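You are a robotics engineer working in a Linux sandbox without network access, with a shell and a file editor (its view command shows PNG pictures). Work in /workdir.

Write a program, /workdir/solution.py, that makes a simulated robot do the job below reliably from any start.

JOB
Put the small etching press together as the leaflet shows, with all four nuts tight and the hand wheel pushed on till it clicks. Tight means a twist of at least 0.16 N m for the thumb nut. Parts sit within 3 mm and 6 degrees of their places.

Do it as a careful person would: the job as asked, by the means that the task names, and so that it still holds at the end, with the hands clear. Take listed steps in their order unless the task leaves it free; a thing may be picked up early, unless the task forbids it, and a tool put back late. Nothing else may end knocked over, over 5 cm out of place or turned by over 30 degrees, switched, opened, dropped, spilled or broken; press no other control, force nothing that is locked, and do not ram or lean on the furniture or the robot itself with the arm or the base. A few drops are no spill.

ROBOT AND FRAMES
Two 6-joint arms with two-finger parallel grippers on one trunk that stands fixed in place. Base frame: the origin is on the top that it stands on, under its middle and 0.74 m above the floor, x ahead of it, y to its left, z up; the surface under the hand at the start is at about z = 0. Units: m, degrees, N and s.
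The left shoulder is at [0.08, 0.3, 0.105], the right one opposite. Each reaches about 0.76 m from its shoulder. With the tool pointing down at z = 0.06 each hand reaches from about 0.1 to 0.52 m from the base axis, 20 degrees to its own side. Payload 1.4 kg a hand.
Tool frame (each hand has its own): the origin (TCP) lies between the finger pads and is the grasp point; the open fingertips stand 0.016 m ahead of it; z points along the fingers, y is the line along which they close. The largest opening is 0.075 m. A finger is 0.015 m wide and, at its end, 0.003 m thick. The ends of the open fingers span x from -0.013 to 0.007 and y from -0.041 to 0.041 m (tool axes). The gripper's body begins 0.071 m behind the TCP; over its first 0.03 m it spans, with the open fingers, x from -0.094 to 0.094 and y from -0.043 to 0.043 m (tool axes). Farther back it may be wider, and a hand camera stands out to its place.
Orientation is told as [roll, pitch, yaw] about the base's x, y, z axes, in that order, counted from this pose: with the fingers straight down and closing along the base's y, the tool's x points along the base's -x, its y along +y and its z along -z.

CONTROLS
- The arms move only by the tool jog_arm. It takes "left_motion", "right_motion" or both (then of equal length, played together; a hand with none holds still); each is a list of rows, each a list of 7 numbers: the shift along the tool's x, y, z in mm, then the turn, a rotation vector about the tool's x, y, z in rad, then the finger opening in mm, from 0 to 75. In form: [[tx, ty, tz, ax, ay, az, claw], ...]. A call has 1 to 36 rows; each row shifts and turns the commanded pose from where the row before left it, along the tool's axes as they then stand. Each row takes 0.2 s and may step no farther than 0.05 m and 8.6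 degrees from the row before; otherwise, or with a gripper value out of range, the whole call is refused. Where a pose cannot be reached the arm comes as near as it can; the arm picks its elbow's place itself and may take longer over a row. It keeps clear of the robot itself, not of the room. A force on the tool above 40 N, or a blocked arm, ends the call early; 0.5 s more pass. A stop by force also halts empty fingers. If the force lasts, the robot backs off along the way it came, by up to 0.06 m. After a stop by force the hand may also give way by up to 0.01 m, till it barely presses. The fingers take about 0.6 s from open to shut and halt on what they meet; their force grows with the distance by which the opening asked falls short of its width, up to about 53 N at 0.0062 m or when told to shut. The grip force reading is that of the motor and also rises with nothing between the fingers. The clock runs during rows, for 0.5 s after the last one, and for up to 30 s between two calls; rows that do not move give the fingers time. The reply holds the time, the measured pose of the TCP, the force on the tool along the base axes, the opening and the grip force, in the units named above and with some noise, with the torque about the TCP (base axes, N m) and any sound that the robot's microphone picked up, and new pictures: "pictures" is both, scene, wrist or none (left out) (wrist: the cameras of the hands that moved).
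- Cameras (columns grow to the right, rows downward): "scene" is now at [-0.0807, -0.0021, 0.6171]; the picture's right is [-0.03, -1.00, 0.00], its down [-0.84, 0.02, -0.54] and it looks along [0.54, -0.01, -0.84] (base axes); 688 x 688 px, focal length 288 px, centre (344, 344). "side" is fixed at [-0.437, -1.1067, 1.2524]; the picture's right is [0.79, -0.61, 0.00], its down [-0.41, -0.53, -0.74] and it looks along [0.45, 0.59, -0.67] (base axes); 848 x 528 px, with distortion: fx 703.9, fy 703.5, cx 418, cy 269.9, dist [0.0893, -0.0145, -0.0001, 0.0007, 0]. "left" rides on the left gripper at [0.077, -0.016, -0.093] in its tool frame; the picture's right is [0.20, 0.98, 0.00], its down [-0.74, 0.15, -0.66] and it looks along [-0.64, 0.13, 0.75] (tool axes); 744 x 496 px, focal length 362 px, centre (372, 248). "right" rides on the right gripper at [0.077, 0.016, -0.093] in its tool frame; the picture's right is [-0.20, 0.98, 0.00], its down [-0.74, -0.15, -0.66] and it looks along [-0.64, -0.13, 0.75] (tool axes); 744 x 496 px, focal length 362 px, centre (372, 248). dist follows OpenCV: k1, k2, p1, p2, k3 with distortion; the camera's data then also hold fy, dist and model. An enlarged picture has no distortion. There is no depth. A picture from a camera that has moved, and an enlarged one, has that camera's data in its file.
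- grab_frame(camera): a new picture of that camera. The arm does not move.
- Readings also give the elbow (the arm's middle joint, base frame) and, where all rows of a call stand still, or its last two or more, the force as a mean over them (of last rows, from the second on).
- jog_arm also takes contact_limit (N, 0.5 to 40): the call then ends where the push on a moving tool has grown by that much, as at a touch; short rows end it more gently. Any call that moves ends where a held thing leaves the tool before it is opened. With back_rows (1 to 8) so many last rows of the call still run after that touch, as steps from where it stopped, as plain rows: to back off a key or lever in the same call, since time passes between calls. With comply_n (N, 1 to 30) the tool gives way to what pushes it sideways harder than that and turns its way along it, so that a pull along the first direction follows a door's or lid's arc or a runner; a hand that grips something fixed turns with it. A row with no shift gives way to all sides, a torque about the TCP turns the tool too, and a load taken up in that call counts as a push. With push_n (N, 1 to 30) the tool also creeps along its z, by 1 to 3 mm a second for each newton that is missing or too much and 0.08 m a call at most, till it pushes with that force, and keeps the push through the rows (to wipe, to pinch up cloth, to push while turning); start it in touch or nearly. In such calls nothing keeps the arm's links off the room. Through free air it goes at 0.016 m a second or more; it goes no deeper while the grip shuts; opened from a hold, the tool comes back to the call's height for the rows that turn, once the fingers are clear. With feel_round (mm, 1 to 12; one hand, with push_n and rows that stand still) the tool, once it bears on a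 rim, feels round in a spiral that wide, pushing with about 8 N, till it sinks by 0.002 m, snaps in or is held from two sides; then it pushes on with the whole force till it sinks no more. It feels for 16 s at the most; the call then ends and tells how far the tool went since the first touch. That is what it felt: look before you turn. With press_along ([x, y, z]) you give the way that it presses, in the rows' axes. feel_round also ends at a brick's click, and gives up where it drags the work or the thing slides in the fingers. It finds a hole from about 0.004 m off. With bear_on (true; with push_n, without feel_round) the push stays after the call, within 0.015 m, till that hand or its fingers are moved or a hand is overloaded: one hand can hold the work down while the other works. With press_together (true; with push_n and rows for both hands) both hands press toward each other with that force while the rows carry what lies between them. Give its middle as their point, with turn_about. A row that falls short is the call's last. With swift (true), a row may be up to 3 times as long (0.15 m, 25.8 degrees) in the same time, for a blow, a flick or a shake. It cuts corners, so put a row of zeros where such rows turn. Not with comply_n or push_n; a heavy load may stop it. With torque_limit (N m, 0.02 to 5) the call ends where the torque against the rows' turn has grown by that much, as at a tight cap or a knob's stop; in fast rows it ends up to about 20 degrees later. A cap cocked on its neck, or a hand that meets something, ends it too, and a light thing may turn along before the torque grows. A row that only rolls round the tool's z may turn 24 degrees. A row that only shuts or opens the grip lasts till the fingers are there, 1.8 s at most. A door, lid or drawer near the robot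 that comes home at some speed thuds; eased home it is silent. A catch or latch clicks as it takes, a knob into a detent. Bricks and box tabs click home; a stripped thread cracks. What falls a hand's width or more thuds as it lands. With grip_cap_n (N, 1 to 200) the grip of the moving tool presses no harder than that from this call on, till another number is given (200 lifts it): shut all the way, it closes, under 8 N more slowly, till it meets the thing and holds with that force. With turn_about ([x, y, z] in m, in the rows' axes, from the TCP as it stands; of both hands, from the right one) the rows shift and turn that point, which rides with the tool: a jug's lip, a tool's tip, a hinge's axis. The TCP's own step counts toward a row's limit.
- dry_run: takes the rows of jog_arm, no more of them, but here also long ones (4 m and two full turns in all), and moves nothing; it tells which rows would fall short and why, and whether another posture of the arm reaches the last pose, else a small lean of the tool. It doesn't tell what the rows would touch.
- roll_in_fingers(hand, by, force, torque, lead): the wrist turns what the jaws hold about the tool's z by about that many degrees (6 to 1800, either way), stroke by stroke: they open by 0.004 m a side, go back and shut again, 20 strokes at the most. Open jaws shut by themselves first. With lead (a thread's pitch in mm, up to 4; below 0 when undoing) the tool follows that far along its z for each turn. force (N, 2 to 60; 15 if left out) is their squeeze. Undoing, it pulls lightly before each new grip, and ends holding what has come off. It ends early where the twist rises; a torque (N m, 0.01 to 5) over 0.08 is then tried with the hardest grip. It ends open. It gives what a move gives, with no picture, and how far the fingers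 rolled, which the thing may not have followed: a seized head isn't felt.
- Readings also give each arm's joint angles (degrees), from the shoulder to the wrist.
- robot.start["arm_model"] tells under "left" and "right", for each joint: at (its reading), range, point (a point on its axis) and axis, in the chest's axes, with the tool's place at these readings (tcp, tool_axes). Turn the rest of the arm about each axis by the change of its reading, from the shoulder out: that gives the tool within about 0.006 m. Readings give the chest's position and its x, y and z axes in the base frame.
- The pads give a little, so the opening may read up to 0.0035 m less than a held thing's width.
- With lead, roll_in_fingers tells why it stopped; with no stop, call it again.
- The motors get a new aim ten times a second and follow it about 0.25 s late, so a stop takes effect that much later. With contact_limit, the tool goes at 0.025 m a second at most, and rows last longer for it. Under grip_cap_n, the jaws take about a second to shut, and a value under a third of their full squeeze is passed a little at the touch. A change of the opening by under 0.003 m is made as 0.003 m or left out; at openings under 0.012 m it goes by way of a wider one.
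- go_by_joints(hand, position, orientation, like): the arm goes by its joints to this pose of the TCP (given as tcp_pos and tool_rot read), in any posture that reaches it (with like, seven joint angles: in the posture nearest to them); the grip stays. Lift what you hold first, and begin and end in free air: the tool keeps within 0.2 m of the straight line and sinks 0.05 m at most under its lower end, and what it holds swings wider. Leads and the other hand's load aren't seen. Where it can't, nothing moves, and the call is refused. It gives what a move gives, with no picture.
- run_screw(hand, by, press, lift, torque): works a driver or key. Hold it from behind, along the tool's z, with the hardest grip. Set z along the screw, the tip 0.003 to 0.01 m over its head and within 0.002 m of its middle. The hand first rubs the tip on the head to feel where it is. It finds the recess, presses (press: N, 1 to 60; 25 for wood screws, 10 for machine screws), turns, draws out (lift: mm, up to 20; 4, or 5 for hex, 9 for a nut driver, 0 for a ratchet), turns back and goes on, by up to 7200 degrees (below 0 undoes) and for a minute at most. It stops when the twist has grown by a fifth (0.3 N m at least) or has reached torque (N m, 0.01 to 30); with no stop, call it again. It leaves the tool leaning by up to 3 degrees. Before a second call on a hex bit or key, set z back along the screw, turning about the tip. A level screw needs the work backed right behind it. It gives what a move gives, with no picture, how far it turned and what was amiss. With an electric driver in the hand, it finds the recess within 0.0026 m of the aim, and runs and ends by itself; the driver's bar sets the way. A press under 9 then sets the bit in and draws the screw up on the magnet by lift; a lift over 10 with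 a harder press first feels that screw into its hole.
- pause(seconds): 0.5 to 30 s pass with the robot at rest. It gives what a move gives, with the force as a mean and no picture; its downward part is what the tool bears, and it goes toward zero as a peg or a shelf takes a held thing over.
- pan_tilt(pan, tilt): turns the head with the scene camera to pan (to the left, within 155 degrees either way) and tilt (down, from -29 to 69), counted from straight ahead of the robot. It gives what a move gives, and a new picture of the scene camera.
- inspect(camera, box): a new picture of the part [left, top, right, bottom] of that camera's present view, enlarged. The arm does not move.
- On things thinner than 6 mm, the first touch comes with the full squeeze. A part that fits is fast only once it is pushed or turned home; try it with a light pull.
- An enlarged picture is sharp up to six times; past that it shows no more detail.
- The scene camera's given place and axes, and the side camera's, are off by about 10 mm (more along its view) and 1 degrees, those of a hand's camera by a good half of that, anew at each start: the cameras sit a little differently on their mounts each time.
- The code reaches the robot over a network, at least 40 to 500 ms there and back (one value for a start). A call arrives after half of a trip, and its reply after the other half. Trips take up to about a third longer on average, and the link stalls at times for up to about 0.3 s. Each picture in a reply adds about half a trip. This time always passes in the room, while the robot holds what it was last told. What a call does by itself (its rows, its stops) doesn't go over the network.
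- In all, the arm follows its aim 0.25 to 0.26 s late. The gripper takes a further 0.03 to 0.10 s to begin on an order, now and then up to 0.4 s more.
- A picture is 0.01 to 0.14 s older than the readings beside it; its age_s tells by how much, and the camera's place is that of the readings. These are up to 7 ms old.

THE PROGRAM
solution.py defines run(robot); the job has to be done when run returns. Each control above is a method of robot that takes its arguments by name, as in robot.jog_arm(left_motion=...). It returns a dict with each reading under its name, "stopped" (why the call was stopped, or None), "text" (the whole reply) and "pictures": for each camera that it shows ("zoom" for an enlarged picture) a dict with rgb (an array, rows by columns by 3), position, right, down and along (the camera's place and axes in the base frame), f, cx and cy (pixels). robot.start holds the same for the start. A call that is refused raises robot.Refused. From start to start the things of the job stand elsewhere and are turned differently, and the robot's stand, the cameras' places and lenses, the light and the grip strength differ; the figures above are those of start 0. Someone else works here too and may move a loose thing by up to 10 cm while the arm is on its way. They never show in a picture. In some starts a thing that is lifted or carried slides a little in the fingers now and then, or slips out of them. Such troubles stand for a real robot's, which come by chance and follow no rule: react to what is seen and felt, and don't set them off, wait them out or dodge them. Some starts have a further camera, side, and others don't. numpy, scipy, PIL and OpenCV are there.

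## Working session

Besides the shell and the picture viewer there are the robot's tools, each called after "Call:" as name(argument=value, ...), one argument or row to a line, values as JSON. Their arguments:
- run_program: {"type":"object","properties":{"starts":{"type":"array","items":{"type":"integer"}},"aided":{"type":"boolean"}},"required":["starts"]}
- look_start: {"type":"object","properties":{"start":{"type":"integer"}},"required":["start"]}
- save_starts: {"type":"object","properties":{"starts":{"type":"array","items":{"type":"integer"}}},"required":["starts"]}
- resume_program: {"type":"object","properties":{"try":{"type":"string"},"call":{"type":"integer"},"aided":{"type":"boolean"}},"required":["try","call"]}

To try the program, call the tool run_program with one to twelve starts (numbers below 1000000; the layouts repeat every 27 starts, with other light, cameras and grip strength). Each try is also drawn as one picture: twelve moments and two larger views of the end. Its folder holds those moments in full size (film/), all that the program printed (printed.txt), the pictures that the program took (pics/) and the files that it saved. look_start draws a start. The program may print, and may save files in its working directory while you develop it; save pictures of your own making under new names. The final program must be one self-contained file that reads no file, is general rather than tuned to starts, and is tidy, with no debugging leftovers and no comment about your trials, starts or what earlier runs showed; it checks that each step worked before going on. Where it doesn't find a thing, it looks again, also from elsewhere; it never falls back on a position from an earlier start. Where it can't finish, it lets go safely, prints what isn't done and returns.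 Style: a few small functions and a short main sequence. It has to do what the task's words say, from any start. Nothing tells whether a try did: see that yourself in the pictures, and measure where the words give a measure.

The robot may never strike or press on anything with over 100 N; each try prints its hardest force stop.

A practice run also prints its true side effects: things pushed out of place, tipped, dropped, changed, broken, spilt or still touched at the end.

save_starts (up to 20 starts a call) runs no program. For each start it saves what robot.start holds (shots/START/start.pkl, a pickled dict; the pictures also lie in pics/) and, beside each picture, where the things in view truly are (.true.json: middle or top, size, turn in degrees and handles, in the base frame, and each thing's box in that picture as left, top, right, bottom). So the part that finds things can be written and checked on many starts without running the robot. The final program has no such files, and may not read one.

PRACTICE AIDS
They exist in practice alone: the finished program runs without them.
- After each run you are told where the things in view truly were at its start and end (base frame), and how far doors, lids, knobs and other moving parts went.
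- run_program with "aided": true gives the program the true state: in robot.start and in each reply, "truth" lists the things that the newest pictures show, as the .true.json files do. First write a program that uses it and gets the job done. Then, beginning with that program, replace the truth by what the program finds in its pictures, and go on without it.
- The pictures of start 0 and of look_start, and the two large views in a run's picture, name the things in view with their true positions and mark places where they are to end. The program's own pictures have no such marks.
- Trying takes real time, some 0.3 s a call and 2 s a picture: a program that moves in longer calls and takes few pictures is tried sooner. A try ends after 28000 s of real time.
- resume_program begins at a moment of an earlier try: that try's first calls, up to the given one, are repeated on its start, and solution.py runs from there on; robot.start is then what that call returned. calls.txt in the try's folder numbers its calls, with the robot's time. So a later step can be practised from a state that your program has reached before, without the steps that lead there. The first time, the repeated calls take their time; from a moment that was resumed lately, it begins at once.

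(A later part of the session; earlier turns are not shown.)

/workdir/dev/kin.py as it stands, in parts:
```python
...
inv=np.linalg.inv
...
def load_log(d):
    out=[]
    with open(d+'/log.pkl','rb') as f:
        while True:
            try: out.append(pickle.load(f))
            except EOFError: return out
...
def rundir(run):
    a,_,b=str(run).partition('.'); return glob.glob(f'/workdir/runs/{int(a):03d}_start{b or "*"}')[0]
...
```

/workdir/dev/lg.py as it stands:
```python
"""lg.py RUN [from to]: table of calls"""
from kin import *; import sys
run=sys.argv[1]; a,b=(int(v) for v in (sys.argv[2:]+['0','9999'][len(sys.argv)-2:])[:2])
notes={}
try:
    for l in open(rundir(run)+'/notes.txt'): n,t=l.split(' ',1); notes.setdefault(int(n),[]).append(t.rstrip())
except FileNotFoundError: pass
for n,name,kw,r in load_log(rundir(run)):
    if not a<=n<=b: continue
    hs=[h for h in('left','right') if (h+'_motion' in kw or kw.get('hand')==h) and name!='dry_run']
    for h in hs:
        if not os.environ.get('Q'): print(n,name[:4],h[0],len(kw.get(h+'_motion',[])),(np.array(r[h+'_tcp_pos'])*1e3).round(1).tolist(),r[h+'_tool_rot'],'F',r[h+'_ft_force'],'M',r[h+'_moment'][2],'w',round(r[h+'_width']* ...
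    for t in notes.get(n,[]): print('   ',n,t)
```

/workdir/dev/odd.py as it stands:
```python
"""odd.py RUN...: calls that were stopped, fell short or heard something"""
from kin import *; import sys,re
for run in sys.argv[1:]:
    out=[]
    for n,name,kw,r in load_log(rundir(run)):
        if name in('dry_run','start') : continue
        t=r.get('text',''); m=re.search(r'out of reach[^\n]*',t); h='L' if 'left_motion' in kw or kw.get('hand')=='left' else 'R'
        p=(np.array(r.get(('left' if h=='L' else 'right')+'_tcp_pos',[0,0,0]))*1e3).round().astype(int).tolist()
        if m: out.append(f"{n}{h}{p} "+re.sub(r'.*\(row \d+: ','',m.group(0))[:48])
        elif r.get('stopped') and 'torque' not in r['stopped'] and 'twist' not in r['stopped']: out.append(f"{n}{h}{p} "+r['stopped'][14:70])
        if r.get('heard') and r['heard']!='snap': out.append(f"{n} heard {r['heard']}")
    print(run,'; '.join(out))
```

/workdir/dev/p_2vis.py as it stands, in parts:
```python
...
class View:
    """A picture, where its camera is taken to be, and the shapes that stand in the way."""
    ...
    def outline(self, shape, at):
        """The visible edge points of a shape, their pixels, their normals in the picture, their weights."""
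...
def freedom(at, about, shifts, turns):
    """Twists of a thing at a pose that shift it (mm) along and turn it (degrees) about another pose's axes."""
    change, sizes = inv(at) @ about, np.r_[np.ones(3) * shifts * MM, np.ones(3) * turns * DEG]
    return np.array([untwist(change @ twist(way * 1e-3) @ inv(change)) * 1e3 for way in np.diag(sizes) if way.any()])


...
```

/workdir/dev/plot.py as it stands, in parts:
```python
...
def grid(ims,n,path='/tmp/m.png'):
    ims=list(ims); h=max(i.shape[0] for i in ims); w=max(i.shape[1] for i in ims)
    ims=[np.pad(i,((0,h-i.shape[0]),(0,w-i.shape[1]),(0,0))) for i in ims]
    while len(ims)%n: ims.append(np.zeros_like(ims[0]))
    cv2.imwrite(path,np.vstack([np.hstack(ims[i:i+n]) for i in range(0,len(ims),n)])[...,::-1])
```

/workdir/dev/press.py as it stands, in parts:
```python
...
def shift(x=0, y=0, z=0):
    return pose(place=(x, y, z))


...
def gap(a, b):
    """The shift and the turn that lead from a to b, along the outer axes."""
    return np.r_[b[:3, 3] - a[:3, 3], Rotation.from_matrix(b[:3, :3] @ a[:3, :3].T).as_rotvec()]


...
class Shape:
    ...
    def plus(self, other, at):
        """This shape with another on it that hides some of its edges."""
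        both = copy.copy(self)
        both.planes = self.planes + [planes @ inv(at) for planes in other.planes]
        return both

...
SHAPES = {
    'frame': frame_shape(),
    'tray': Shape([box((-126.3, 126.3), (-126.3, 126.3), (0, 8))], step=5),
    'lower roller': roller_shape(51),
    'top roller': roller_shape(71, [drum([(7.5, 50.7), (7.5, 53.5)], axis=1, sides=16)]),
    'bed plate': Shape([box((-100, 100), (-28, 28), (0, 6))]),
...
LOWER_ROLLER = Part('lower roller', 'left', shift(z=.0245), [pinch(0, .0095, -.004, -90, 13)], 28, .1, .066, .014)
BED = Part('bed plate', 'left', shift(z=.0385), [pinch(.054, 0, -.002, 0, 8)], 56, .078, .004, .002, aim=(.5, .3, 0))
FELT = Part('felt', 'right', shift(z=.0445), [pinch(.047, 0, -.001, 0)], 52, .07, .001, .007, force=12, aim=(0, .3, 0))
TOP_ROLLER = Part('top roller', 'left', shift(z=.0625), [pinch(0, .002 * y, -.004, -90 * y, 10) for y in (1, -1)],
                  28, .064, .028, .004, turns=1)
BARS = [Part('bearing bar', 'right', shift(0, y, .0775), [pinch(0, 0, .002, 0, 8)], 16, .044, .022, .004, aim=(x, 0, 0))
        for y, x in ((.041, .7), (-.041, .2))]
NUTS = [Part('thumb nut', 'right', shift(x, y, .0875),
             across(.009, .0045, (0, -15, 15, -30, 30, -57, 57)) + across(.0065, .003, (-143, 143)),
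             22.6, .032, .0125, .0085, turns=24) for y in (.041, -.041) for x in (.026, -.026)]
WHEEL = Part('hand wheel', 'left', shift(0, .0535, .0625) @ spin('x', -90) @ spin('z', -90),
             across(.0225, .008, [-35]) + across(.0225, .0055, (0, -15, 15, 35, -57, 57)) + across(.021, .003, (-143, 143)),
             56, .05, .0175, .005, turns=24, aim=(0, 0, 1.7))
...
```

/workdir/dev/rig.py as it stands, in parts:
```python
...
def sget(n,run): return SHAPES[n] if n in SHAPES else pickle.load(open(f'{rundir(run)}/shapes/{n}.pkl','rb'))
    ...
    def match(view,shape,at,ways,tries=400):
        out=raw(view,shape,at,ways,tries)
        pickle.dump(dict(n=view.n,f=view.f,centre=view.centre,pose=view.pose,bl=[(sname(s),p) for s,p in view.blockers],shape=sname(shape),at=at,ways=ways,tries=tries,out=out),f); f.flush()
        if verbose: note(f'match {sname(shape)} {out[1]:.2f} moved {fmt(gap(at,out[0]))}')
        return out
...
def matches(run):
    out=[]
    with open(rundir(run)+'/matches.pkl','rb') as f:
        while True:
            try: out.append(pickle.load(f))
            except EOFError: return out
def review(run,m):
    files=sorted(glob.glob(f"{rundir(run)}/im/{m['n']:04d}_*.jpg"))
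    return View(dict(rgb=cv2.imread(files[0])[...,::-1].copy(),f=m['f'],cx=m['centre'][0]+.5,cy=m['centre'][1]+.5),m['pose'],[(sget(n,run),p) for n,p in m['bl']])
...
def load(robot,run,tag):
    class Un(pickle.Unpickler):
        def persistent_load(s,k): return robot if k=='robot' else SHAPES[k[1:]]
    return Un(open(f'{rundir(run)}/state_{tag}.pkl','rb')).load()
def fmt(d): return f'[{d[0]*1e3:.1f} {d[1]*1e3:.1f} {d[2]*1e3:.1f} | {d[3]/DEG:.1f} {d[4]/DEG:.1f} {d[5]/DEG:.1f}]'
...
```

```bash
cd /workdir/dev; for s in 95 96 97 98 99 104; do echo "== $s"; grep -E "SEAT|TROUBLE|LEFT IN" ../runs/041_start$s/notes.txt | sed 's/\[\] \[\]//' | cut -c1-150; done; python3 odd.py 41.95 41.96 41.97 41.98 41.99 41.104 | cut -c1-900
```

```text
== 95
145 SEAT lower roller [-0.3 -1.0 0.0 | -0.4 0.0 -0.2] 0.85 
214 SEAT bed plate [-0.3 -0.1 -1.4 | -0.1 -0.2 -0.1] 0.94 
364 SEAT felt [-0.5 1.5 -0.8 | -0.0 -0.1 -0.1] 1.0 
404 SEAT top roller [-0.4 -1.1 -1.0 | 0.6 -0.0 0.1] 0.82 
567 SEAT bearing bar [0.1 0.1 -0.3 | -0.0 -0.0 0.3] 0.87 
642 SEAT bearing bar [0.1 -0.6 -0.6 | 0.2 0.1 0.5] 0.87 
799 SEAT thumb nut [-0.0 0.1 0.3 | -0.1 0.0 -0.0] 0.89 
980 SEAT thumb nut [0.1 -0.2 0.2 | 0.1 -0.1 -0.1] 0.95 
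1155 SEAT thumb nut [-0.0 0.3 -0.1 | 0.2 0.0 0.0] 0.97 
1326 SEAT thumb nut [0.3 0.1 -0.3 | 0.1 -0.0 0.1] 0.93 
1375 TROUBLE the left arm was stopped (out of reach)
1562 SEAT hand wheel [0.1 -0.4 -1.1 | 0.0 -0.2 0.2] 0.86 
== 96
112 SEAT lower roller [-0.2 -0.4 0.4 | -0.3 -0.0 0.1] 0.93 
148 SEAT bed plate [-0.7 0.7 -1.1 | 0.1 -0.2 0.1] 0.98 
183 SEAT felt [-0.6 0.3 -1.0 | -0.0 0.0 0.0] 1.0 
227 SEAT top roller [-0.4 -0.2 0.4 | -0.2 -0.0 -0.1] 0.9 
290 SEAT bearing bar [-0.1 0.7 0.1 | -0.4 0.2 0.2] 0.91 
333 SEAT bearing bar [1.0 0.5 -0.5 | 0.0 0.1 -0.8] 0.9 
557 SEAT thumb nut [-0.4 -0.0 0.9 | 0.0 -0.0 0.1] 0.93 
711 SEAT thumb nut [-0.0 -0.0 0.7 | 0.1 0.1 0.1] 0.95 
928 SEAT thumb nut [0.2 0.5 0.7 | -0.2 0.0 0.0] 0.99 
1090 SEAT thumb nut [-0.6 -0.2 -0.4 | -0.1 -0.1 -0.0] 0.93 
1315 SEAT hand wheel [-0.2 -0.2 -1.1 | -0.1 0.1 0.1] 0.85 
== 97
167 SEAT lower roller [-0.4 0.5 0.3 | -0.3 -0.0 -0.3] 0.81 
213 SEAT bed plate [1.0 0.6 -1.3 | 0.1 -0.1 0.1] 0.98 
254 SEAT felt [-1.2 -1.3 -1.2 | -0.1 -0.1 0.7] 1.0 
288 SEAT top roller [-0.5 0.9 0.2 | -0.3 -0.0 -0.1] 0.91 
443 SEAT bearing bar [0.9 0.4 -0.2 | 0.0 0.2 0.2] 0.91 
465 TROUBLE the right arm was stopped (stopped in row 5 (right hand): the held thing left the tool; the commanded pose is now the measured one)
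628 SEAT bearing bar [0.7 -0.6 -0.4 | 0.4 -0.0 0.1] 0.97 
643 TROUBLE the thumb nut is not where it was
824 SEAT thumb nut [-0.1 -0.0 0.7 | 0.1 -0.1 0.0] 0.93 
997 SEAT thumb nut [-0.5 -1.1 0.4 | 0.2 -0.1 0.0] 0.95 
1166 SEAT thumb nut [-0.1 0.1 0.5 | -0.1 -0.0 -0.0] 0.91 
1328 SEAT thumb nut [0.0 -0.1 0.6 | -0.0 0.3 -0.0] 0.9 
1478 SEAT hand wheel [-0.8 -0.4 -1.1 | -0.0 0.0 0.1] 0.84 
== 98
148 SEAT lower roller [-0.3 0.7 -0.0 | -0.5 -0.0 -0.3] 0.88 
204 SEAT bed plate [0.3 -0.2 -1.2 | -0.0 -0.3 0.2] 0.99 
242 SEAT felt [0.6 0.2 -0.9 | 0.0 -0.2 0.0] 1.0 
282 SEAT top roller [-0.3 -0.6 -0.6 | 1.1 -0.0 0.1] 0.8 
327 SEAT bearing bar [0.1 0.9 -0.4 | 0.4 0.2 0.2] 0.89 
363 SEAT bearing bar [-0.2 0.4 0.1 | 0.3 -0.0 0.2] 0.91 
494 SEAT thumb nut [-0.1 0.1 -0.3 | -0.0 -0.1 -0.1] 0.94 
627 SEAT thumb nut [-0.3 0.0 -0.4 | 0.1 0.1 -0.0] 0.93 
749 SEAT thumb nut [-0.4 0.3 -0.0 | -0.1 -0.0 0.0] 0.84 
870 SEAT thumb nut [-0.1 0.5 -0.1 | -0.1 0.0 0.0] 0.93 
1010 SEAT hand wheel [0.9 1.3 -1.2 | -0.0 -0.0 -0.1] 0.85 
== 99
72 TROUBLE the right arm was stopped (stopped in row 1 (right hand): the arm was blocked; the commanded pose is now the measured one)
108 TROUBLE the right arm was stopped (stopped in row 1 (right hand): the arm was blocked; the commanded pose is now the measured one)
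208 SEAT lower roller [0.7 -0.8 -0.1 | -0.4 0.0 -0.3] 0.81 
223 TROUBLE the left arm was stopped (stopped in row 6 (left hand): the held thing left the tool; the commanded pose is now the measured one)
276 SEAT bed plate [-0.3 0.3 -1.2 | 0.1 -0.2 0.2] 0.97 
294 TROUBLE the right arm was stopped (stopped in row 5 (right hand): the held thing left the tool; the commanded pose is now the measured one)
363 SEAT felt [0.1 0.6 -1.5 | 0.0 -0.1 -0.1] 1.0 
413 SEAT top roller [-0.5 -0.6 0.5 | -0.0 0.0 -0.1] 0.84 
462 SEAT bearing bar [0.5 0.8 -0.4 | 0.4 0.2 -0.1] 0.97 
517 SEAT bearing bar [0.8 0.4 -0.1 | 0.3 0.3 0.1] 0.96 
526 TROUBLE the thumb nut is not where it was
662 SEAT thumb nut [0.3 -0.2 1.0 | 0.1 0.1 -0.0] 0.91 
788 SEAT thumb nut [0.0 -0.1 0.0 | 0.2 -0.2 -0.0] 0.99 
914 SEAT thumb nut [0.1 -0.1 0.6 | 0.2 -0.0 -0.1] 0.91 
1037 SEAT thumb nut [0.2 -0.1 0.8 | 0.1 -0.1 0.0] 0.91 
1135 SEAT hand wheel [-0.6 0.0 -1.0 | -0.1 -0.1 0.2] 0.88 
== 104
172 SEAT lower roller [-0.5 -0.5 -0.1 | -0.3 -0.0 -0.3] 0.89 
216 SEAT bed plate [0.6 -0.1 -1.2 | 0.1 -0.1 0.4] 0.92 
250 SEAT felt [-0.3 -0.1 -1.3 | 0.1 -0.0 -0.1] 1.0 
298 SEAT top roller [-0.5 -0.1 0.2 | -0.2 0.0 0.1] 0.87 
336 SEAT bearing bar [0.4 -0.5 -0.5 | -0.0 -0.1 0.4] 0.87 
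368 SEAT bearing bar [-0.0 -0.2 -0.2 | 0.1 -0.1 0.3] 0.87 
492 SEAT thumb nut [0.2 -0.2 0.6 | 0.2 -0.1 -0.0] 0.97 
611 SEAT thumb nut [-0.1 -0.2 0.0 | -0.0 -0.1 0.0] 0.93 
734 SEAT thumb nut [-0.1 0.1 0.7 | -0.1 0.1 0.1] 0.9 
852 SEAT thumb nut [-0.1 0.3 0.1 | 0.1 0.0 -0.0] 0.99 
954 SEAT hand wheel [-0.4 -0.4 -0.8 | -0.1 0.1 0.0] 0.87 
41.95 1375L[143, -119, 74] the arm would meet the robot's body; short by 0.
41.96 
41.97 465R[443, -26, 56]  5 (right hand): the held thing left the tool; the comma
41.98 
41.99 68R[291, -39, 34]  1 (right hand): the arm was blocked; the commanded pose; 104R[291, -39, 34]  1 (right hand): the arm was blocked; the commanded pose; 223L[440, 202, 47]  6 (left hand): the held thing left the tool; the comman; 294R[296, -182, 61]  5 (right hand): the held thing left the tool; the comma
41.104 
```

```bash
cd /workdir/dev; cat > fe.py <<'E'
"""fe.py RUN name a b: pose of a mounted part in each picture where the frame was matched"""
from rig import *
run,name,a,b=sys.argv[1],sys.argv[2],int(sys.argv[3]),int(sys.argv[4]); step=int(os.environ.get('K',1))
part={'felt':FELT,'bed':BED,'lower':LOWER_ROLLER,'top':TOP_ROLLER}[name]
ms=[m for m in matches(run) if a<=m['n']<=b and (m['shape'].startswith('shape') or m['shape']=='frame') and len(sget(m['shape'],run).edges)==len(SHAPES['frame'].edges) and m['f']<500 and m['out'][1]>.5]
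for m in ms[::step]:
    v=review(run,m); fr=m['out'][0]; blk=SHAPES['frame']
    for p in {'felt':(TOP_ROLLER,*BARS),'bed':(FELT,TOP_ROLLER,*BARS)}.get(name,()): blk=blk.plus(p.shape,p.seat)
    v.blockers.append((blk,fr)); seat=fr@part.seat
    seen,sc=match(v,part.shape,seat,freedom(seat,seat,(4,4,.5),(.3,.3,2)),400)
    print(m['n'],fmt(gap(part.seat,inv(fr)@seen)),round(sc,2),len(v.outline(part.shape,seen)[0]))
E
python3 fe.py 41.97 felt 250 660 | awk 'NR%2==0' | head -70
```

```text
273 [-1.4 -1.6 -0.9 | 0.1 0.0 0.6] 0.93 86
277 [-1.3 -1.7 -0.8 | 0.1 0.1 0.7] 0.95 83
288 [-1.4 -1.8 -0.9 | 0.1 0.0 0.7] 0.93 98
425 [-1.8 -2.0 -0.1 | 0.0 0.0 0.8] 0.79 82
429 [-1.8 -1.8 -0.2 | 0.0 0.0 0.6] 0.81 84
433 [-1.7 -1.9 -0.1 | 0.0 0.0 0.7] 0.82 83
443 [-1.2 -1.6 -0.2 | 0.0 0.0 0.6] 0.85 82
614 [-1.0 -1.9 -0.3 | -0.0 0.1 0.6] 0.75 87
618 [-1.0 -1.9 -0.2 | -0.0 0.1 0.7] 0.69 99
628 [-1.0 -1.9 -0.2 | -0.0 0.1 0.6] 0.84 77
```

```bash
cd /workdir/dev; K=8 python3 fe.py 41.97 felt 630 1490 | head -70
```

```text
705 [-0.8 -1.5 -0.5 | 0.0 0.1 0.4] 0.98 84
735 [-1.7 -1.1 -0.3 | 0.2 -0.0 0.4] 0.67 113
819 [-1.7 -1.1 -0.4 | 0.2 -0.0 0.2] 0.77 98
902 [-1.3 -0.6 0.3 | -0.2 -0.0 0.7] 0.83 89
966 [-0.5 -1.7 -0.7 | -0.0 0.2 0.8] 0.98 96
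1069 [-1.0 -1.3 -0.6 | 0.1 -0.2 0.7] 0.97 101
1120 [0.1 -1.9 0.0 | -0.0 -0.2 0.5] 0.84 144
1223 [-0.3 -0.7 0.1 | -0.0 0.0 0.6] 0.81 74
1254 [-0.3 -0.7 -0.1 | -0.0 -0.0 0.9] 0.76 70
1310 [-0.0 -0.7 -0.0 | -0.0 -0.0 0.9] 0.76 71
1448 [0.3 -0.1 -0.6 | -0.1 0.0 0.4] 0.97 65
```

```bash
cd /workdir/dev; python3 fe.py 41.97 felt 1400 1490 | head -30; ls ../runs/041_start97/film ../runs/041_start97/im | tail -25 | tr '\n' ' '; Q=1 python3 lg.py 41.97 1425 1490 | grep -v "follow miss" | cut -c1-160 | tail -40
```

```text
1432 [-2.5 0.4 0.2 | -0.0 0.1 -0.1] 0.85 39
1434 [-0.6 -0.5 0.2 | -0.1 0.1 -0.9] 1.0 37
1436 [0.5 3.1 -0.4 | -0.1 0.0 -0.0] 0.89 47
1438 [0.4 2.7 -0.6 | -0.1 0.0 0.2] 0.85 47
1443 [1.2 1.7 -0.6 | 0.0 0.1 0.8] 0.84 51
1448 [0.3 -0.1 -0.6 | -0.1 0.0 0.4] 0.97 65
1450 [0.8 0.3 -0.5 | 0.0 -0.2 1.1] 0.91 58
1452 [1.1 -0.1 -0.4 | -0.0 -0.2 1.1] 0.95 57
1454 [1.0 -1.1 -0.4 | -0.0 -0.3 0.7] 0.93 58
1478 [-1.5 0.6 0.2 | -0.0 0.2 -0.5] 0.86 71
1328_left.jpg 1331_scene.jpg 1332_zoom.jpg 1333_zoom.jpg 1334_zoom.jpg 1339_right.jpg 1342_right.jpg 1344_right.jpg 1348_right.jpg 1418_left.jpg 1421_left.jpg 1423_left.jpg 1428_left.jpg 1432_left.jpg 1434_left.jpg 1436_left.jpg 1438_left.jpg 1443_left.jpg 1448_right.jpg 1450_right.jpg 1452_right.jpg 1454_right.jpg 1478_left.jpg 1489_scene.jpg 1490_zoom.jpg     1432 match shape29 0.76 moved [-5.0 -0.3 -1.0 | 0.1 1.4 -0.0]
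    1432 STEER [0.0 4.1 0.6 | 0.6 -0.2 -0.9]
    1434 match hand wheel 0.87 moved [0.1 -0.0 -0.0 | 0.1 0.0 0.3]
    1434 match shape29 0.79 moved [-0.1 0.1 -0.4 | -0.0 -0.3 -0.1]
    1434 STEER [1.1 0.6 -0.5 | 0.2 0.2 -0.2]
    1436 match hand wheel 0.87 moved [0.1 0.0 -0.1 | 0.1 0.0 0.2]
    1436 match shape29 0.78 moved [1.3 0.9 0.3 | -0.0 -0.1 0.2]
    1436 STEER [1.5 -1.2 5.2 | 0.3 0.1 -0.1]
    1438 match hand wheel 0.84 moved [0.1 0.0 -0.0 | 0.1 0.0 0.2]
    1438 match shape29 0.78 moved [-1.1 -0.3 -1.0 | 0.2 0.2 -0.3]
    1438 STEER [0.5 -0.0 0.9 | 0.3 -0.3 -0.1]
    1439 LOWER [-1.6 -0.1 14.8 | 0.1 0.5 -0.1]
    1440 LOWER [-1.8 0.2 4.5 | -0.2 0.3 -0.1]
    1441 LOWER [-2.3 0.1 0.4 | 0.4 0.7 0.1]
    1442 LOWER [-2.4 0.1 0.4 | 0.6 0.8 0.2]
    1443 match hand wheel 0.81 moved [0.1 -0.0 0.0 | -0.1 0.0 0.2]
    1443 match shape29 0.85 moved [0.8 -0.6 1.0 | -0.1 -0.3 0.1]
    1443 LOW hand wheel [-1.7 -0.4 0.9 | 0.7 0.7 0.5]
    1448 match shape29 0.80 moved [-0.9 6.2 -4.3 | -0.7 0.7 -0.7]
    1448 STEER [19.0 -0.8 -26.6 | -0.3 0.1 -0.3]
    1450 match shape29 0.79 moved [1.4 1.8 2.4 | 0.5 -0.1 0.2]
    1450 STEER [1.8 -3.0 -1.3 | 0.8 0.2 -0.2]
    1452 match shape29 0.80 moved [-0.8 0.8 -0.0 | 0.0 0.0 -0.0]
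    1452 STEER [-1.3 -3.6 0.2 | 0.5 -0.4 -0.4]
    1454 match shape29 0.79 moved [-0.4 0.4 -0.2 | 0.1 0.1 0.1]
    1456 PUSH 3 [-1.8, 2.0, -0.7] [1.1, -2.3, -0.3] None
    1457 PUSH 6 [-2.9, 4.2, -1.4] [0.7, -6.5, -1.4] None
    1458 PUSH 9 [-0.1, 7.1, -0.1] [-0.4, -10.1, -0.8] None
    1459 PUSH 12 [-2.1, 8.5, -0.3] [0.2, -11.2, 0.0] None
    1460 PUSH 15 [-2.0, 12.8, -0.3] [-0.4, -15.9, -1.3] None
    1461 PUSH 18 [-4.2, 14.3, -0.6] [1.5, -16.4, -0.9] None
    1462 PUSH 21 [1.8, 19.3, 0.1] [1.7, -20.5, -0.9] None
    1463 PUSH 24 [-1.1, 20.1, 0.6] [1.4, -25.2, 0.5] None
    1464 PUSH 27 [1.3, 23.7, -0.4] [0.8, -25.5, -0.9] None
    1465 PUSH 30 [1.2, 27.6, 0.6] [1.7, -28.9, -1.0] snap
    1478 match shape29 0.77 moved [-0.3 -0.8 0.7 | -0.3 0.3 0.1]
    1478 match hand wheel 0.84 moved [-0.8 -0.4 -1.1 | -0.0 0.0 0.1]
    1478 SEAT hand wheel [-0.8 -0.4 -1.1 | -0.0 0.0 0.1] 0.84 [] []
    1478 STATE mount11 2777.3
    1488 STATE clear_hands 2798.1
```

View /workdir/runs/041_start97/film.png

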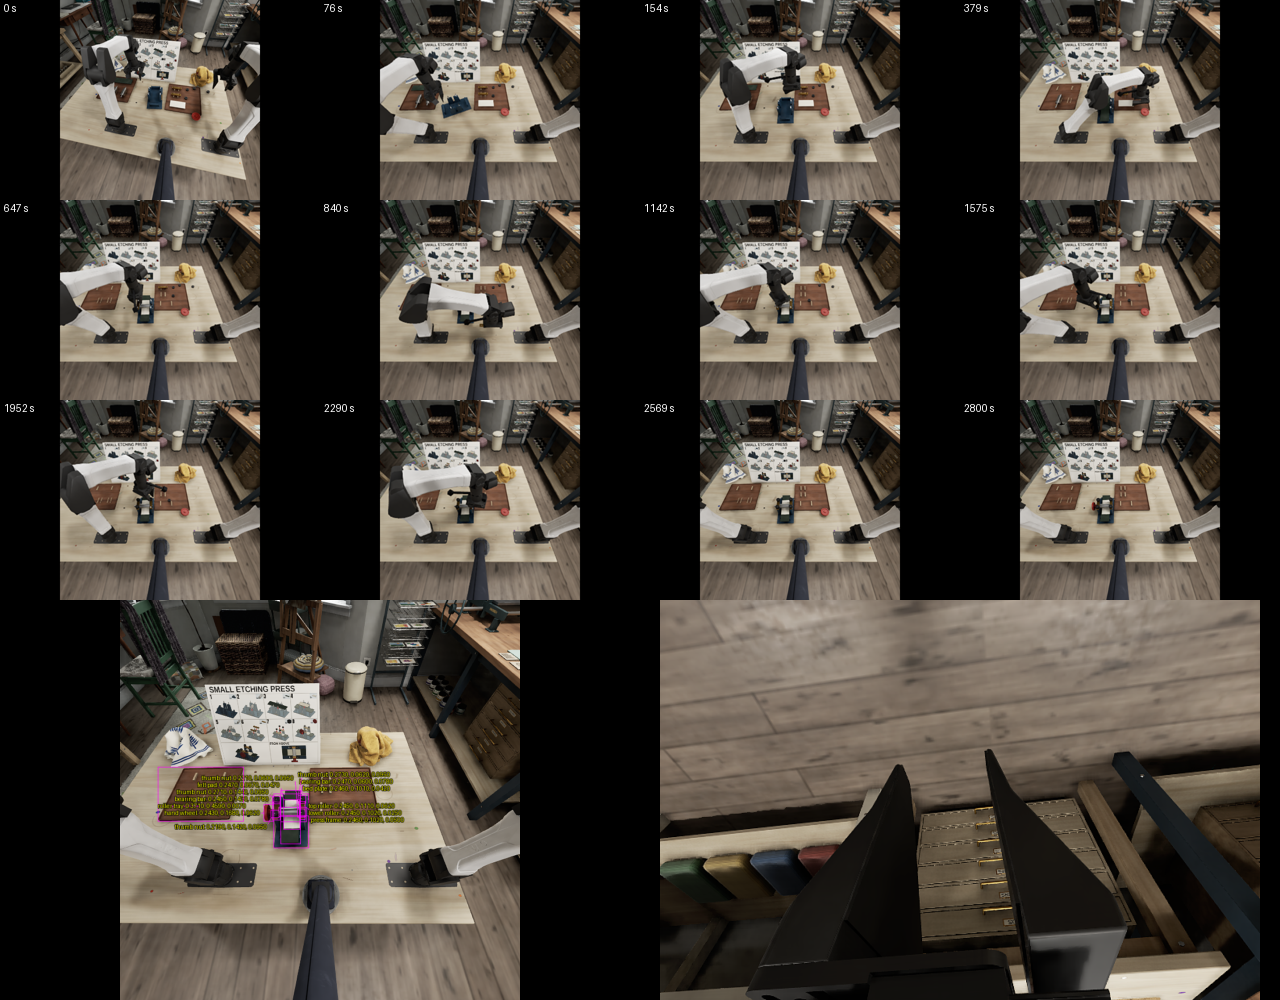

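```bash
cd /workdir/dev; python3 - <<'E'
from rig import *; from plot import grid
d=rundir('41.97'); ims=[]
for f in ('0254_left','0254_right','0288_left','0705_left','0966_left','1328_left','1490_zoom'):
    p=f'{d}/im/{f}.jpg'
    if os.path.exists(p):
        im=cv2.imread(p)[...,::-1]; im=np.ascontiguousarray(cv2.resize((255*(im/255.)**.7).astype(np.uint8),(744,496)) if 'zoom' not in f else cv2.copyMakeBorder(cv2.resize(im,(496,496)),0,0,0,248,0)); cv2.putText(im,f,(5,20),0,.7,(255,255,0),2); ims.append(im)
grid(ims,2)
E
```

```text
(no output)
```

View /tmp/m.png

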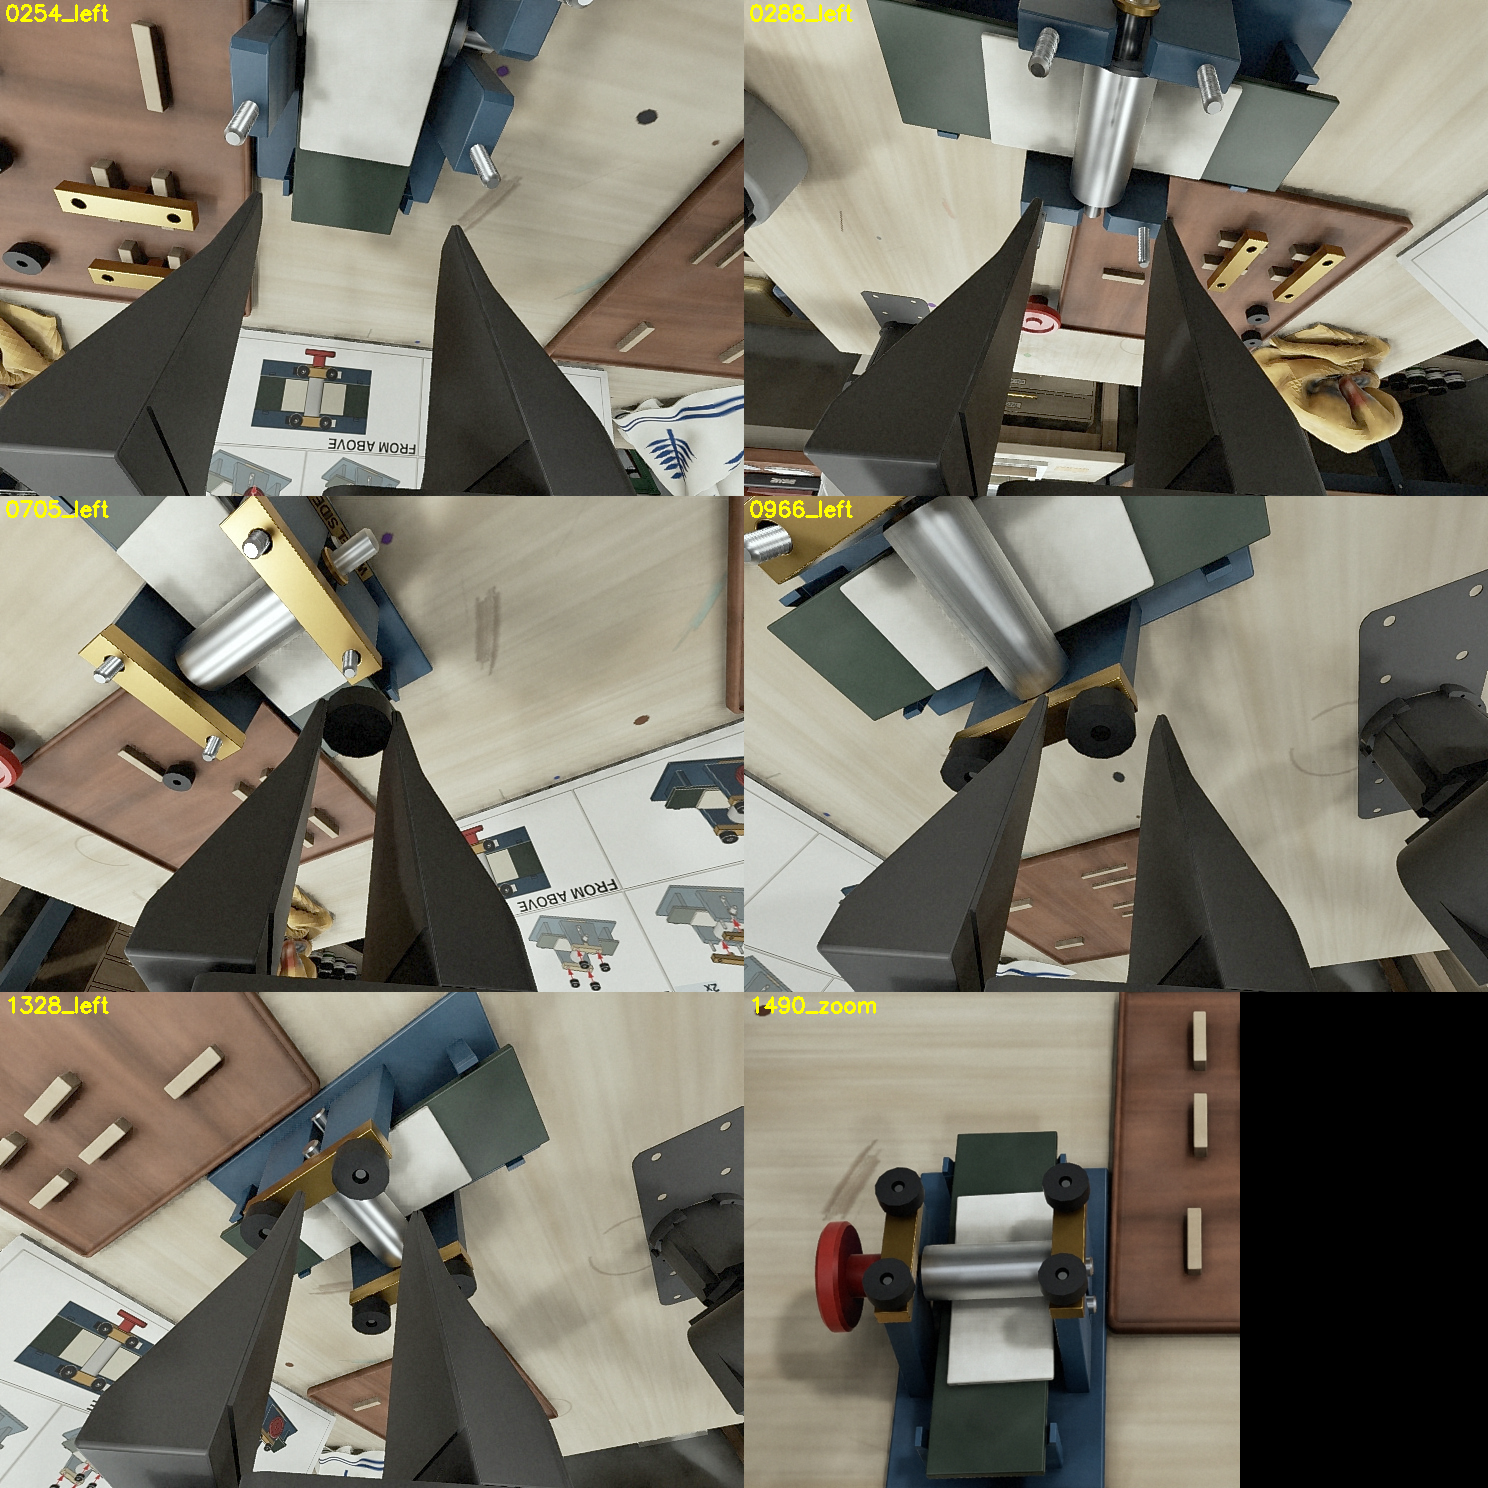

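```bash
cd /workdir/dev; cat > fz.py <<'E'
"""fz.py RUN...: parts in the last zoom picture, against their SEAT notes"""
from rig import *; import re
for run in sys.argv[1:]:
    d=rundir(run); L=load_log(d); k,_,_,r=L[-1]
    if 'zoom' not in r.get('pictures',{}): print(run,'no zoom'); continue
    p=dict(r['pictures']['zoom']); p['rgb']=cv2.imread(f'{d}/im/{k:04d}_zoom.jpg')[...,::-1].copy(); v=View(p)
    class R: start=None
    try: job=load(None,run,'clear_hands')
    except Exception as e: print(run,'no state'); continue
    g=inv(job.drift)@job.frame; full=SHAPES['frame']
    parts=[LOWER_ROLLER,BED,FELT,TOP_ROLLER,*BARS,*NUTS,WHEEL]
    for q in parts: full=full.plus(q.shape,q.seat)
    fr,s=match(v,full,g,np.vstack([freedom(g,g,(8,8,0),(0,0,3)),freedom(g,v.pose,5,1.5)]),1500); out=[]
    seat={}
    for l in open(d+'/notes.txt'):
        m=re.match(r'\d+ SEAT (.*?) \[(\S+) (\S+)',l)
        if m: seat[m[1]]=float(m[3])
    for part in (BED,FELT,TOP_ROLLER,WHEEL):
        blk=SHAPES['frame']
        for q in parts:
            if q is not part: blk=blk.plus(q.shape,q.seat@shift(z=-.0005*(q is BED)))
        v.blockers=[(blk,fr)]; at=fr@part.seat@shift(z=-.0007*(part in(BED,FELT) if 0 else 0))
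        seen,sc=match(v,part.shape,at,freedom(at,fr,(2,3,.5),(.2,.2,1)),600); e=gap(part.seat,inv(fr)@seen)*1e3
        out.append(f'{part.name[:4]} {seat.get(part.name,9):+.1f}>{e[1]:+.1f} (x{e[0]:+.1f} {sc:.2f})')
    print(run,round(s,2),' | '.join(out))
E
python3 fz.py 41.95 41.96 41.97 41.98 41.99 41.104 37.20 37.21 37.22 37.24 37.25 34.41 34.42 34.43 34.46 30.59 30.63 30.64 30.65 30.66 30.67 2>&1 | tail -30
```

```text
41.95 0.86 bed  -0.1>+1.0 (x-1.1 0.73) | felt +1.5>-0.6 (x-1.0 0.63) | top  -1.1>-1.2 (x-1.5 0.88) | hand -0.4>-1.8 (x-1.5 0.86)
41.96 0.92 bed  +0.7>-0.9 (x-2.6 0.70) | felt +0.3>-1.1 (x-0.5 0.65) | top  -0.2>-0.8 (x-1.1 0.84) | hand -0.2>-1.4 (x-1.3 0.94)
41.97 0.78 bed  +0.6>-1.1 (x-0.3 0.89) | felt -1.3>-4.8 (x+0.5 0.74) | top  +0.9>-1.3 (x-0.2 0.91) | hand -0.4>-0.6 (x-1.1 0.93)
41.98 0.9 bed  -0.2>-0.6 (x-0.7 0.81) | felt +0.2>-0.9 (x-0.2 0.58) | top  -0.6>+0.5 (x-1.7 0.93) | hand +1.3>-0.2 (x-0.6 0.83)
41.99 0.89 bed  +0.3>+0.4 (x-1.2 0.79) | felt +0.6>+0.9 (x-0.4 0.58) | top  -0.6>-0.6 (x-1.6 0.95) | hand +0.0>-1.3 (x-1.6 0.81)
41.104 0.87 bed  -0.1>-0.3 (x-0.1 0.78) | felt -0.1>-0.3 (x-0.9 0.59) | top  -0.1>-0.6 (x-1.9 0.85) | hand -0.4>-1.3 (x-1.7 0.83)
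37.20 0.94 bed  -1.0>-1.4 (x-1.3 0.74) | felt +0.5>-1.6 (x-1.1 0.62) | top  -0.9>-1.2 (x-1.8 0.69) | hand -0.5>-1.9 (x-1.9 0.84)
37.21 0.83 bed  -0.8>-0.6 (x-1.2 0.75) | felt +0.0>+0.3 (x-0.4 0.52) | top  +0.1>-0.5 (x-0.8 0.90) | hand -0.0>-1.4 (x-1.9 0.82)
37.22 0.93 bed  -0.1>+0.1 (x-1.9 0.81) | felt -0.1>-0.5 (x-2.0 0.54) | top  -0.5>-0.7 (x-2.0 0.91) | hand -0.4>-1.4 (x-1.8 0.82)
37.24 0.84 bed  -0.4>-1.1 (x-1.0 0.86) | felt +0.3>-0.3 (x-0.1 0.88) | top  +0.4>-0.1 (x-0.4 0.96) | hand +0.4>-0.5 (x-1.1 0.85)
37.25 0.89 bed  +0.1>-0.7 (x-1.6 0.88) | felt +0.0>-0.8 (x-0.2 0.76) | top  -1.4>-0.5 (x-1.8 0.92) | hand +0.5>-1.4 (x-1.7 0.81)
34.41 0.87 bed  +0.8>-0.1 (x+0.8 0.58) | felt +0.6>+0.4 (x-0.2 0.50) | top  -0.7>+0.3 (x-1.3 0.94) | hand +0.4>-1.0 (x-1.6 0.81)
34.42 0.87 bed  +0.3>+1.3 (x+1.7 0.74) | felt +0.4>-0.7 (x+1.6 0.84) | top  +0.4>-0.4 (x+1.7 0.88) | hand -0.0>-0.0 (x+1.2 0.95)
34.43 0.87 bed  +0.8>+0.8 (x+3.5 0.78) | felt -1.0>-0.6 (x+5.1 0.66) | top  +0.1>-1.3 (x-0.4 0.88) | hand -0.3>-1.0 (x-0.1 0.93)
34.46 0.92 bed  +0.4>-0.8 (x+0.1 0.86) | felt +0.2>-0.4 (x-1.5 0.63) | top  -0.4>-0.7 (x-0.6 0.83) | hand +0.1>-1.0 (x-0.4 0.80)
30.59 0.89 bed  -0.9>-0.8 (x-1.0 0.86) | felt -0.1>+0.2 (x-1.9 0.53) | top  +0.0>-1.1 (x-1.3 0.86) | hand +0.6>-0.8 (x-0.9 0.81)
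30.63 0.87 bed  -0.7>-0.7 (x+0.7 0.74) | felt +1.3>+2.1 (x-0.1 0.56) | top  -1.8>-0.7 (x-0.8 0.94) | hand -0.1>-1.5 (x-0.9 0.81)
30.64 0.8 bed  -0.4>-0.3 (x-0.0 0.78) | felt -0.7>-1.1 (x-0.8 0.80) | top  -0.1>-1.2 (x-0.0 0.79) | hand +0.1>-1.3 (x-0.5 0.84)
30.65 0.91 bed  +0.1>+0.2 (x-1.1 0.88) | felt -0.3>-0.2 (x-2.1 0.74) | top  +0.0>-0.9 (x-1.4 0.89) | hand +0.1>-1.6 (x-1.0 0.83)
30.66 0.87 bed  -0.3>-0.9 (x-0.5 0.80) | felt -0.6>-1.3 (x-1.0 0.69) | top  +1.0>-1.1 (x-2.2 0.91) | hand -0.3>-1.8 (x-1.7 0.82)
30.67 0.94 bed  +0.2>-0.2 (x-2.8 0.82) | felt -0.0>+0.0 (x-3.1 0.60) | top  -0.9>+0.8 (x-1.8 0.81) | hand +1.6>+0.1 (x-0.6 0.82)
```

```bash
cd /workdir/dev; J=1 python3 lg.py 41.99 36 76 | grep -v "follow miss" | cut -c1-175; grep FRAME ../runs/041_start99/notes.txt
```

```text
36 jog_ l 1 [248.7, 44.1, 37.8] [1.3, 0.9, -36.1] F [-1.3, 6.2, -11.7] M 1.37 w 11.2 53 ('q', [52.0, 23.0, 97.1, 61.1, 91.0, 15.9])  
37 jog_ l 1 [262.2, 34.7, 35.9] [0.9, 0.1, -42.6] F [0.0, 5.8, -10.1] M 1.17 w 10.1 53 ('q', [51.9, 25.8, 93.3, 61.2, 90.9, 9.3])  
38 jog_ l 1 [271.4, 26.7, 33.9] [0.2, -0.5, -49.0] F [-1.2, 8.0, -10.5] M 1.1 w 9.9 52 ('q', [52.0, 27.9, 90.5, 61.1, 90.2, 3.0])  
39 jog_ l 1 [277.7, 18.8, 34.1] [0.1, -0.7, -54.1] F [-1.0, 7.4, -11.4] M 1.17 w 10.1 53 ('q', [52.5, 29.9, 87.4, 62.0, 90.1, -1.6])  
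40 jog_ l 1 [284.1, 4.8, 35.7] [0.5, -2.1, -62.0] F [-0.9, 8.3, -11.1] M 1.11 w 9.9 53 ('q', [53.8, 31.5, 84.2, 62.0, 90.2, -8.2])  
41 jog_ l 1 [288.1, -6.5, 35.9] [0.4, -2.7, -68.4] F [0.7, 7.4, -11.5] M 1.26 w 10.1 53 ('q', [54.7, 33.4, 81.2, 62.7, 89.7, -13.6])  
42 jog_ l 1 [289.6, -18.0, 36.1] [0.4, -3.1, -75.9] F [-0.9, 6.6, -10.8] M 1.24 w 10.1 53 ('q', [56.1, 35.1, 78.3, 63.6, 89.3, -19.8])  
43 jog_ l 1 [290.2, -26.6, 36.4] [0.4, -2.2, -82.2] F [0.2, 6.6, -9.3] M 1.27 w 10.4 53 ('q', [57.2, 37.5, 74.6, 65.8, 89.4, -24.9])  
44 jog_ l 1 [288.3, -36.2, 37.1] [0.6, -2.0, -89.3] F [0.0, 5.5, -8.4] M 1.38 w 10.7 53 ('q', [58.7, 38.7, 72.4, 66.8, 89.5, -30.5])  
45 jog_ l 2 [290.9, -37.1, 36.7] [0.8, -2.5, -89.1] F [-1.9, 2.6, -1.8] M 0.09 w 9.9 53 ('q', [58.5, 38.8, 72.4, 66.3, 89.5, -30.5])  
46 jog_ l 2 [290.9, -38.1, 36.7] [0.9, -2.6, -89.1] F [0.9, -1.1, -0.1] M 0.06 w 9.9 53 ('q', [58.6, 38.7, 72.4, 66.2, 89.4, -30.5])  
47 jog_ l 1 [291.1, -38.1, 36.7] [0.9, -2.7, -89.0] F [1.9, -3.1, 0.9] M -0.01 w 39.8 0 ('q', [58.5, 38.7, 72.4, 66.1, 89.4, -30.5])  
48 jog_ l 8 [290.6, -39.3, 134.5] [3.3, -3.6, -89.7] F [1.0, 0.6, -5.4] M 0.05 w 39.8 0 ('q', [59.3, 38.2, 50.8, 86.2, 91.0, -30.3])  
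    49 match frame 0.48 moved [-2.7 -24.3 2.7 | -0.7 0.9 3.4]
    49 match frame 0.92 moved [-1.6 -28.7 3.5 | -0.4 0.5 0.1]
    49 FRAME [-0.4 34.7 0.0 | 0.0 0.0 -1.1] []
50 go_b l 0 [290.5, -39.2, 135.9] [3.4, -3.8, -89.8] F [3.7, -5.1, -1.7] M 0.1 w 39.8 0 ('q', [59.3, 38.0, 50.7, 86.3, 91.0, -30.3])  
51 jog_ l 36 [92.2, 563.3, 152.4] [0.0, -1.8, 82.5] F [2.1, 8.5, 4.2] M -0.1 w 39.8 0 ('q', [-83.0, 6.7, 91.0, 80.5, 89.9, -0.5])  
52 jog_ l 3 [84.4, 563.0, 151.4] [-0.3, -1.5, 85.1] F [3.0, 8.5, 3.9] M -0.08 w 39.8 0 ('q', [-84.9, 6.6, 91.3, 80.5, 89.7, 0.2])  
53 jog_ r 1 [83.3, -557.3, 151.9] [0.8, -0.2, -86.2] F [0.8, -2.4, 0.6] M 0.07 w 45.0 0 ('q', [-85.5, 6.7, 91.3, 81.8, 89.2, 0.7])  
54 jog_ r 36 [288.4, -66.3, 139.9] [0.2, 0.6, 90.7] F [-4.1, -6.8, -3.9] M -0.07 w 45.0 0 ('q', [50.7, 20.2, 77.5, 83.0, 90.2, -40.0])  
55 jog_ r 1 [288.0, -65.3, 139.9] [0.2, 0.7, 91.1] F [-4.2, -6.6, -3.6] M -0.1 w 45.0 0 ('q', [51.0, 20.2, 77.4, 83.0, 90.3, -40.1])  
56 jog_ r 3 [289.7, -63.1, 135.1] [-0.2, 0.2, 91.1] F [1.2, 0.9, 2.4] M -0.07 w 45.0 0 ('q', [51.0, 20.2, 78.5, 81.3, 90.3, -40.2])  
    57 match frame 0.91 moved [4.1 10.4 1.2 | 1.7 -1.6 0.2]
    57 LABEL 0.0
58 jog_ r 9 [289.1, -56.2, 76.2] [-1.5, -1.4, 91.2] F [1.4, -1.0, 3.2] M 0.09 w 45.0 0 ('q', [51.7, 19.7, 92.4, 65.9, 90.3, -39.4])  
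    59 match frame 0.90 moved [-1.1 0.1 0.2 | -0.1 0.0 0.0]
60 jog_ r 7 [290.3, -54.5, 36.0] [-1.6, -1.4, 91.1] F [0.7, -0.2, 3.1] M 0.05 w 45.0 0 ('q', [51.7, 22.0, 98.4, 57.4, 90.3, -39.4])  
61 jog_ r 1 [290.1, -55.2, 34.0] [-1.7, -1.3, 91.2] F [1.0, 1.4, 4.9] M 0.12 w 9.9 53 ('q', [51.8, 22.0, 98.9, 57.0, 90.4, -39.4])  
62 jog_ r 1 [290.0, -54.7, 33.6] [-1.2, -0.6, 91.3] F [-7.5, -9.8, 1.7] M 0.42 w 9.9 53 ('q', [51.9, 23.0, 97.8, 58.0, 90.5, -39.4])  
63 jog_ r 1 [289.8, -52.8, 33.5] [-0.5, 3.0, 91.1] F [-8.1, -13.7, 1.4] M 0.63 w 10.1 52 ('q', [52.9, 26.2, 93.9, 62.0, 92.3, -38.2])  
64 jog_ r 1 [289.7, -51.3, 33.5] [-0.2, 6.1, 90.9] F [-6.5, -18.7, -0.6] M 0.87 w 10.4 53 ('q', [53.7, 29.1, 90.3, 65.4, 93.8, -37.1])  
65 jog_ r 1 [289.8, -50.0, 33.6] [-0.4, 5.9, 90.5] F [-6.0, -18.9, -2.1] M 0.93 w 10.1 52 ('q', [53.7, 29.1, 90.2, 65.2, 93.8, -36.6])  
66 jog_ r 1 [290.6, -46.2, 33.7] [-0.9, 5.0, 89.6] F [-5.5, -18.2, 0.7] M 1.01 w 10.1 52 ('q', [53.8, 29.0, 90.0, 64.5, 93.7, -35.7])  
67 jog_ r 1 [291.6, -41.3, 33.9] [-1.3, 3.9, 88.7] F [-0.6, -13.7, -0.6] M 0.8 w 9.9 52 ('q', [53.9, 29.0, 89.7, 63.7, 93.3, -34.8])  
68 jog_ r 1 [290.9, -39.3, 34.0] [-0.9, 3.2, 89.1] F [-0.5, -0.9, -0.4] M 0.25 w 9.9 53 ('q', [53.9, 28.9, 89.7, 63.5, 92.6, -35.3]) stopped in row 1 (right hand): the arm was
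69 jog_ r 2 [290.9, -40.2, 34.0] [-0.9, 3.4, 89.2] F [-0.6, 0.3, -0.1] M 0.23 w 9.9 53 ('q', [53.8, 28.9, 89.7, 63.6, 92.7, -35.3])  ['stops so far: 1']
70 jog_ r 2 [290.4, -39.8, 34.1] [-0.9, 3.4, 89.3] F [0.0, -1.3, -0.4] M 0.27 w 9.9 53 ('q', [54.0, 28.9, 89.7, 63.6, 92.7, -35.3])  ['stops so far: 1']
71 jog_ r 1 [290.7, -39.6, 33.9] [-0.9, 3.4, 89.3] F [1.8, 1.4, -0.1] M 0.09 w 40.0 0 ('q', [54.0, 28.9, 89.7, 63.6, 92.7, -35.3])  ['stops so far: 1']
72 jog_ r 8 [290.0, -40.1, 140.0] [-1.2, -2.3, 89.3] F [-1.4, 0.2, -4.1] M -0.07 w 40.0 0 ('q', [52.6, 22.5, 73.9, 81.2, 89.6, -36.6])  ['stops so far: 1']
    72 TROUBLE the right arm was stopped (stopped in row 1 (right hand): the arm was blocked; the commanded pose is now the measured one)
73 jog_ l 2 [84.1, 561.2, 149.2] [-0.1, -0.9, 85.0] F [-2.1, -6.6, -4.0] M 0.06 w 39.8 0 ('q', [-84.8, 6.8, 91.7, 80.6, 89.9, 0.1])  ['stops so far: 1']
74 jog_ l 2 [84.3, 561.2, 147.7] [-0.1, -0.4, 84.9] F [-2.2, -5.2, -2.9] M 0.05 w 39.8 0 ('q', [-84.7, 7.2, 91.7, 80.7, 89.9, 0.2])  ['stops so far: 1']
75 jog_ l 3 [84.3, 561.3, 147.4] [-0.1, -0.3, 84.9] F [-2.4, -6.2, -2.4] M 0.1 w 39.8 0 ('q', [-84.7, 7.3, 91.7, 80.7, 89.9, 0.2])  ['stops so far: 1']
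76 jog_ r 2 [289.2, -38.6, 140.0] [-1.3, -2.3, 89.5] F [3.3, 5.1, 3.0] M 0.02 w 40.0 0 ('q', [52.9, 22.5, 73.8, 81.1, 89.7, -36.5])  ['stops so far: 1']
12 FRAME [-190.9 -16.1 0.0 | 0.0 0.0 -76.3] []
49 FRAME [-0.4 34.7 0.0 | 0.0 0.0 -1.1] []
87 FRAME [4.5 18.9 0.0 | 0.0 0.0 0.1] []
123 FRAME [4.7 19.1 0.0 | 0.0 0.0 -0.0] []
147 FRAME [0.3 3.1 0.0 | 0.0 0.0 -1.9] []
```

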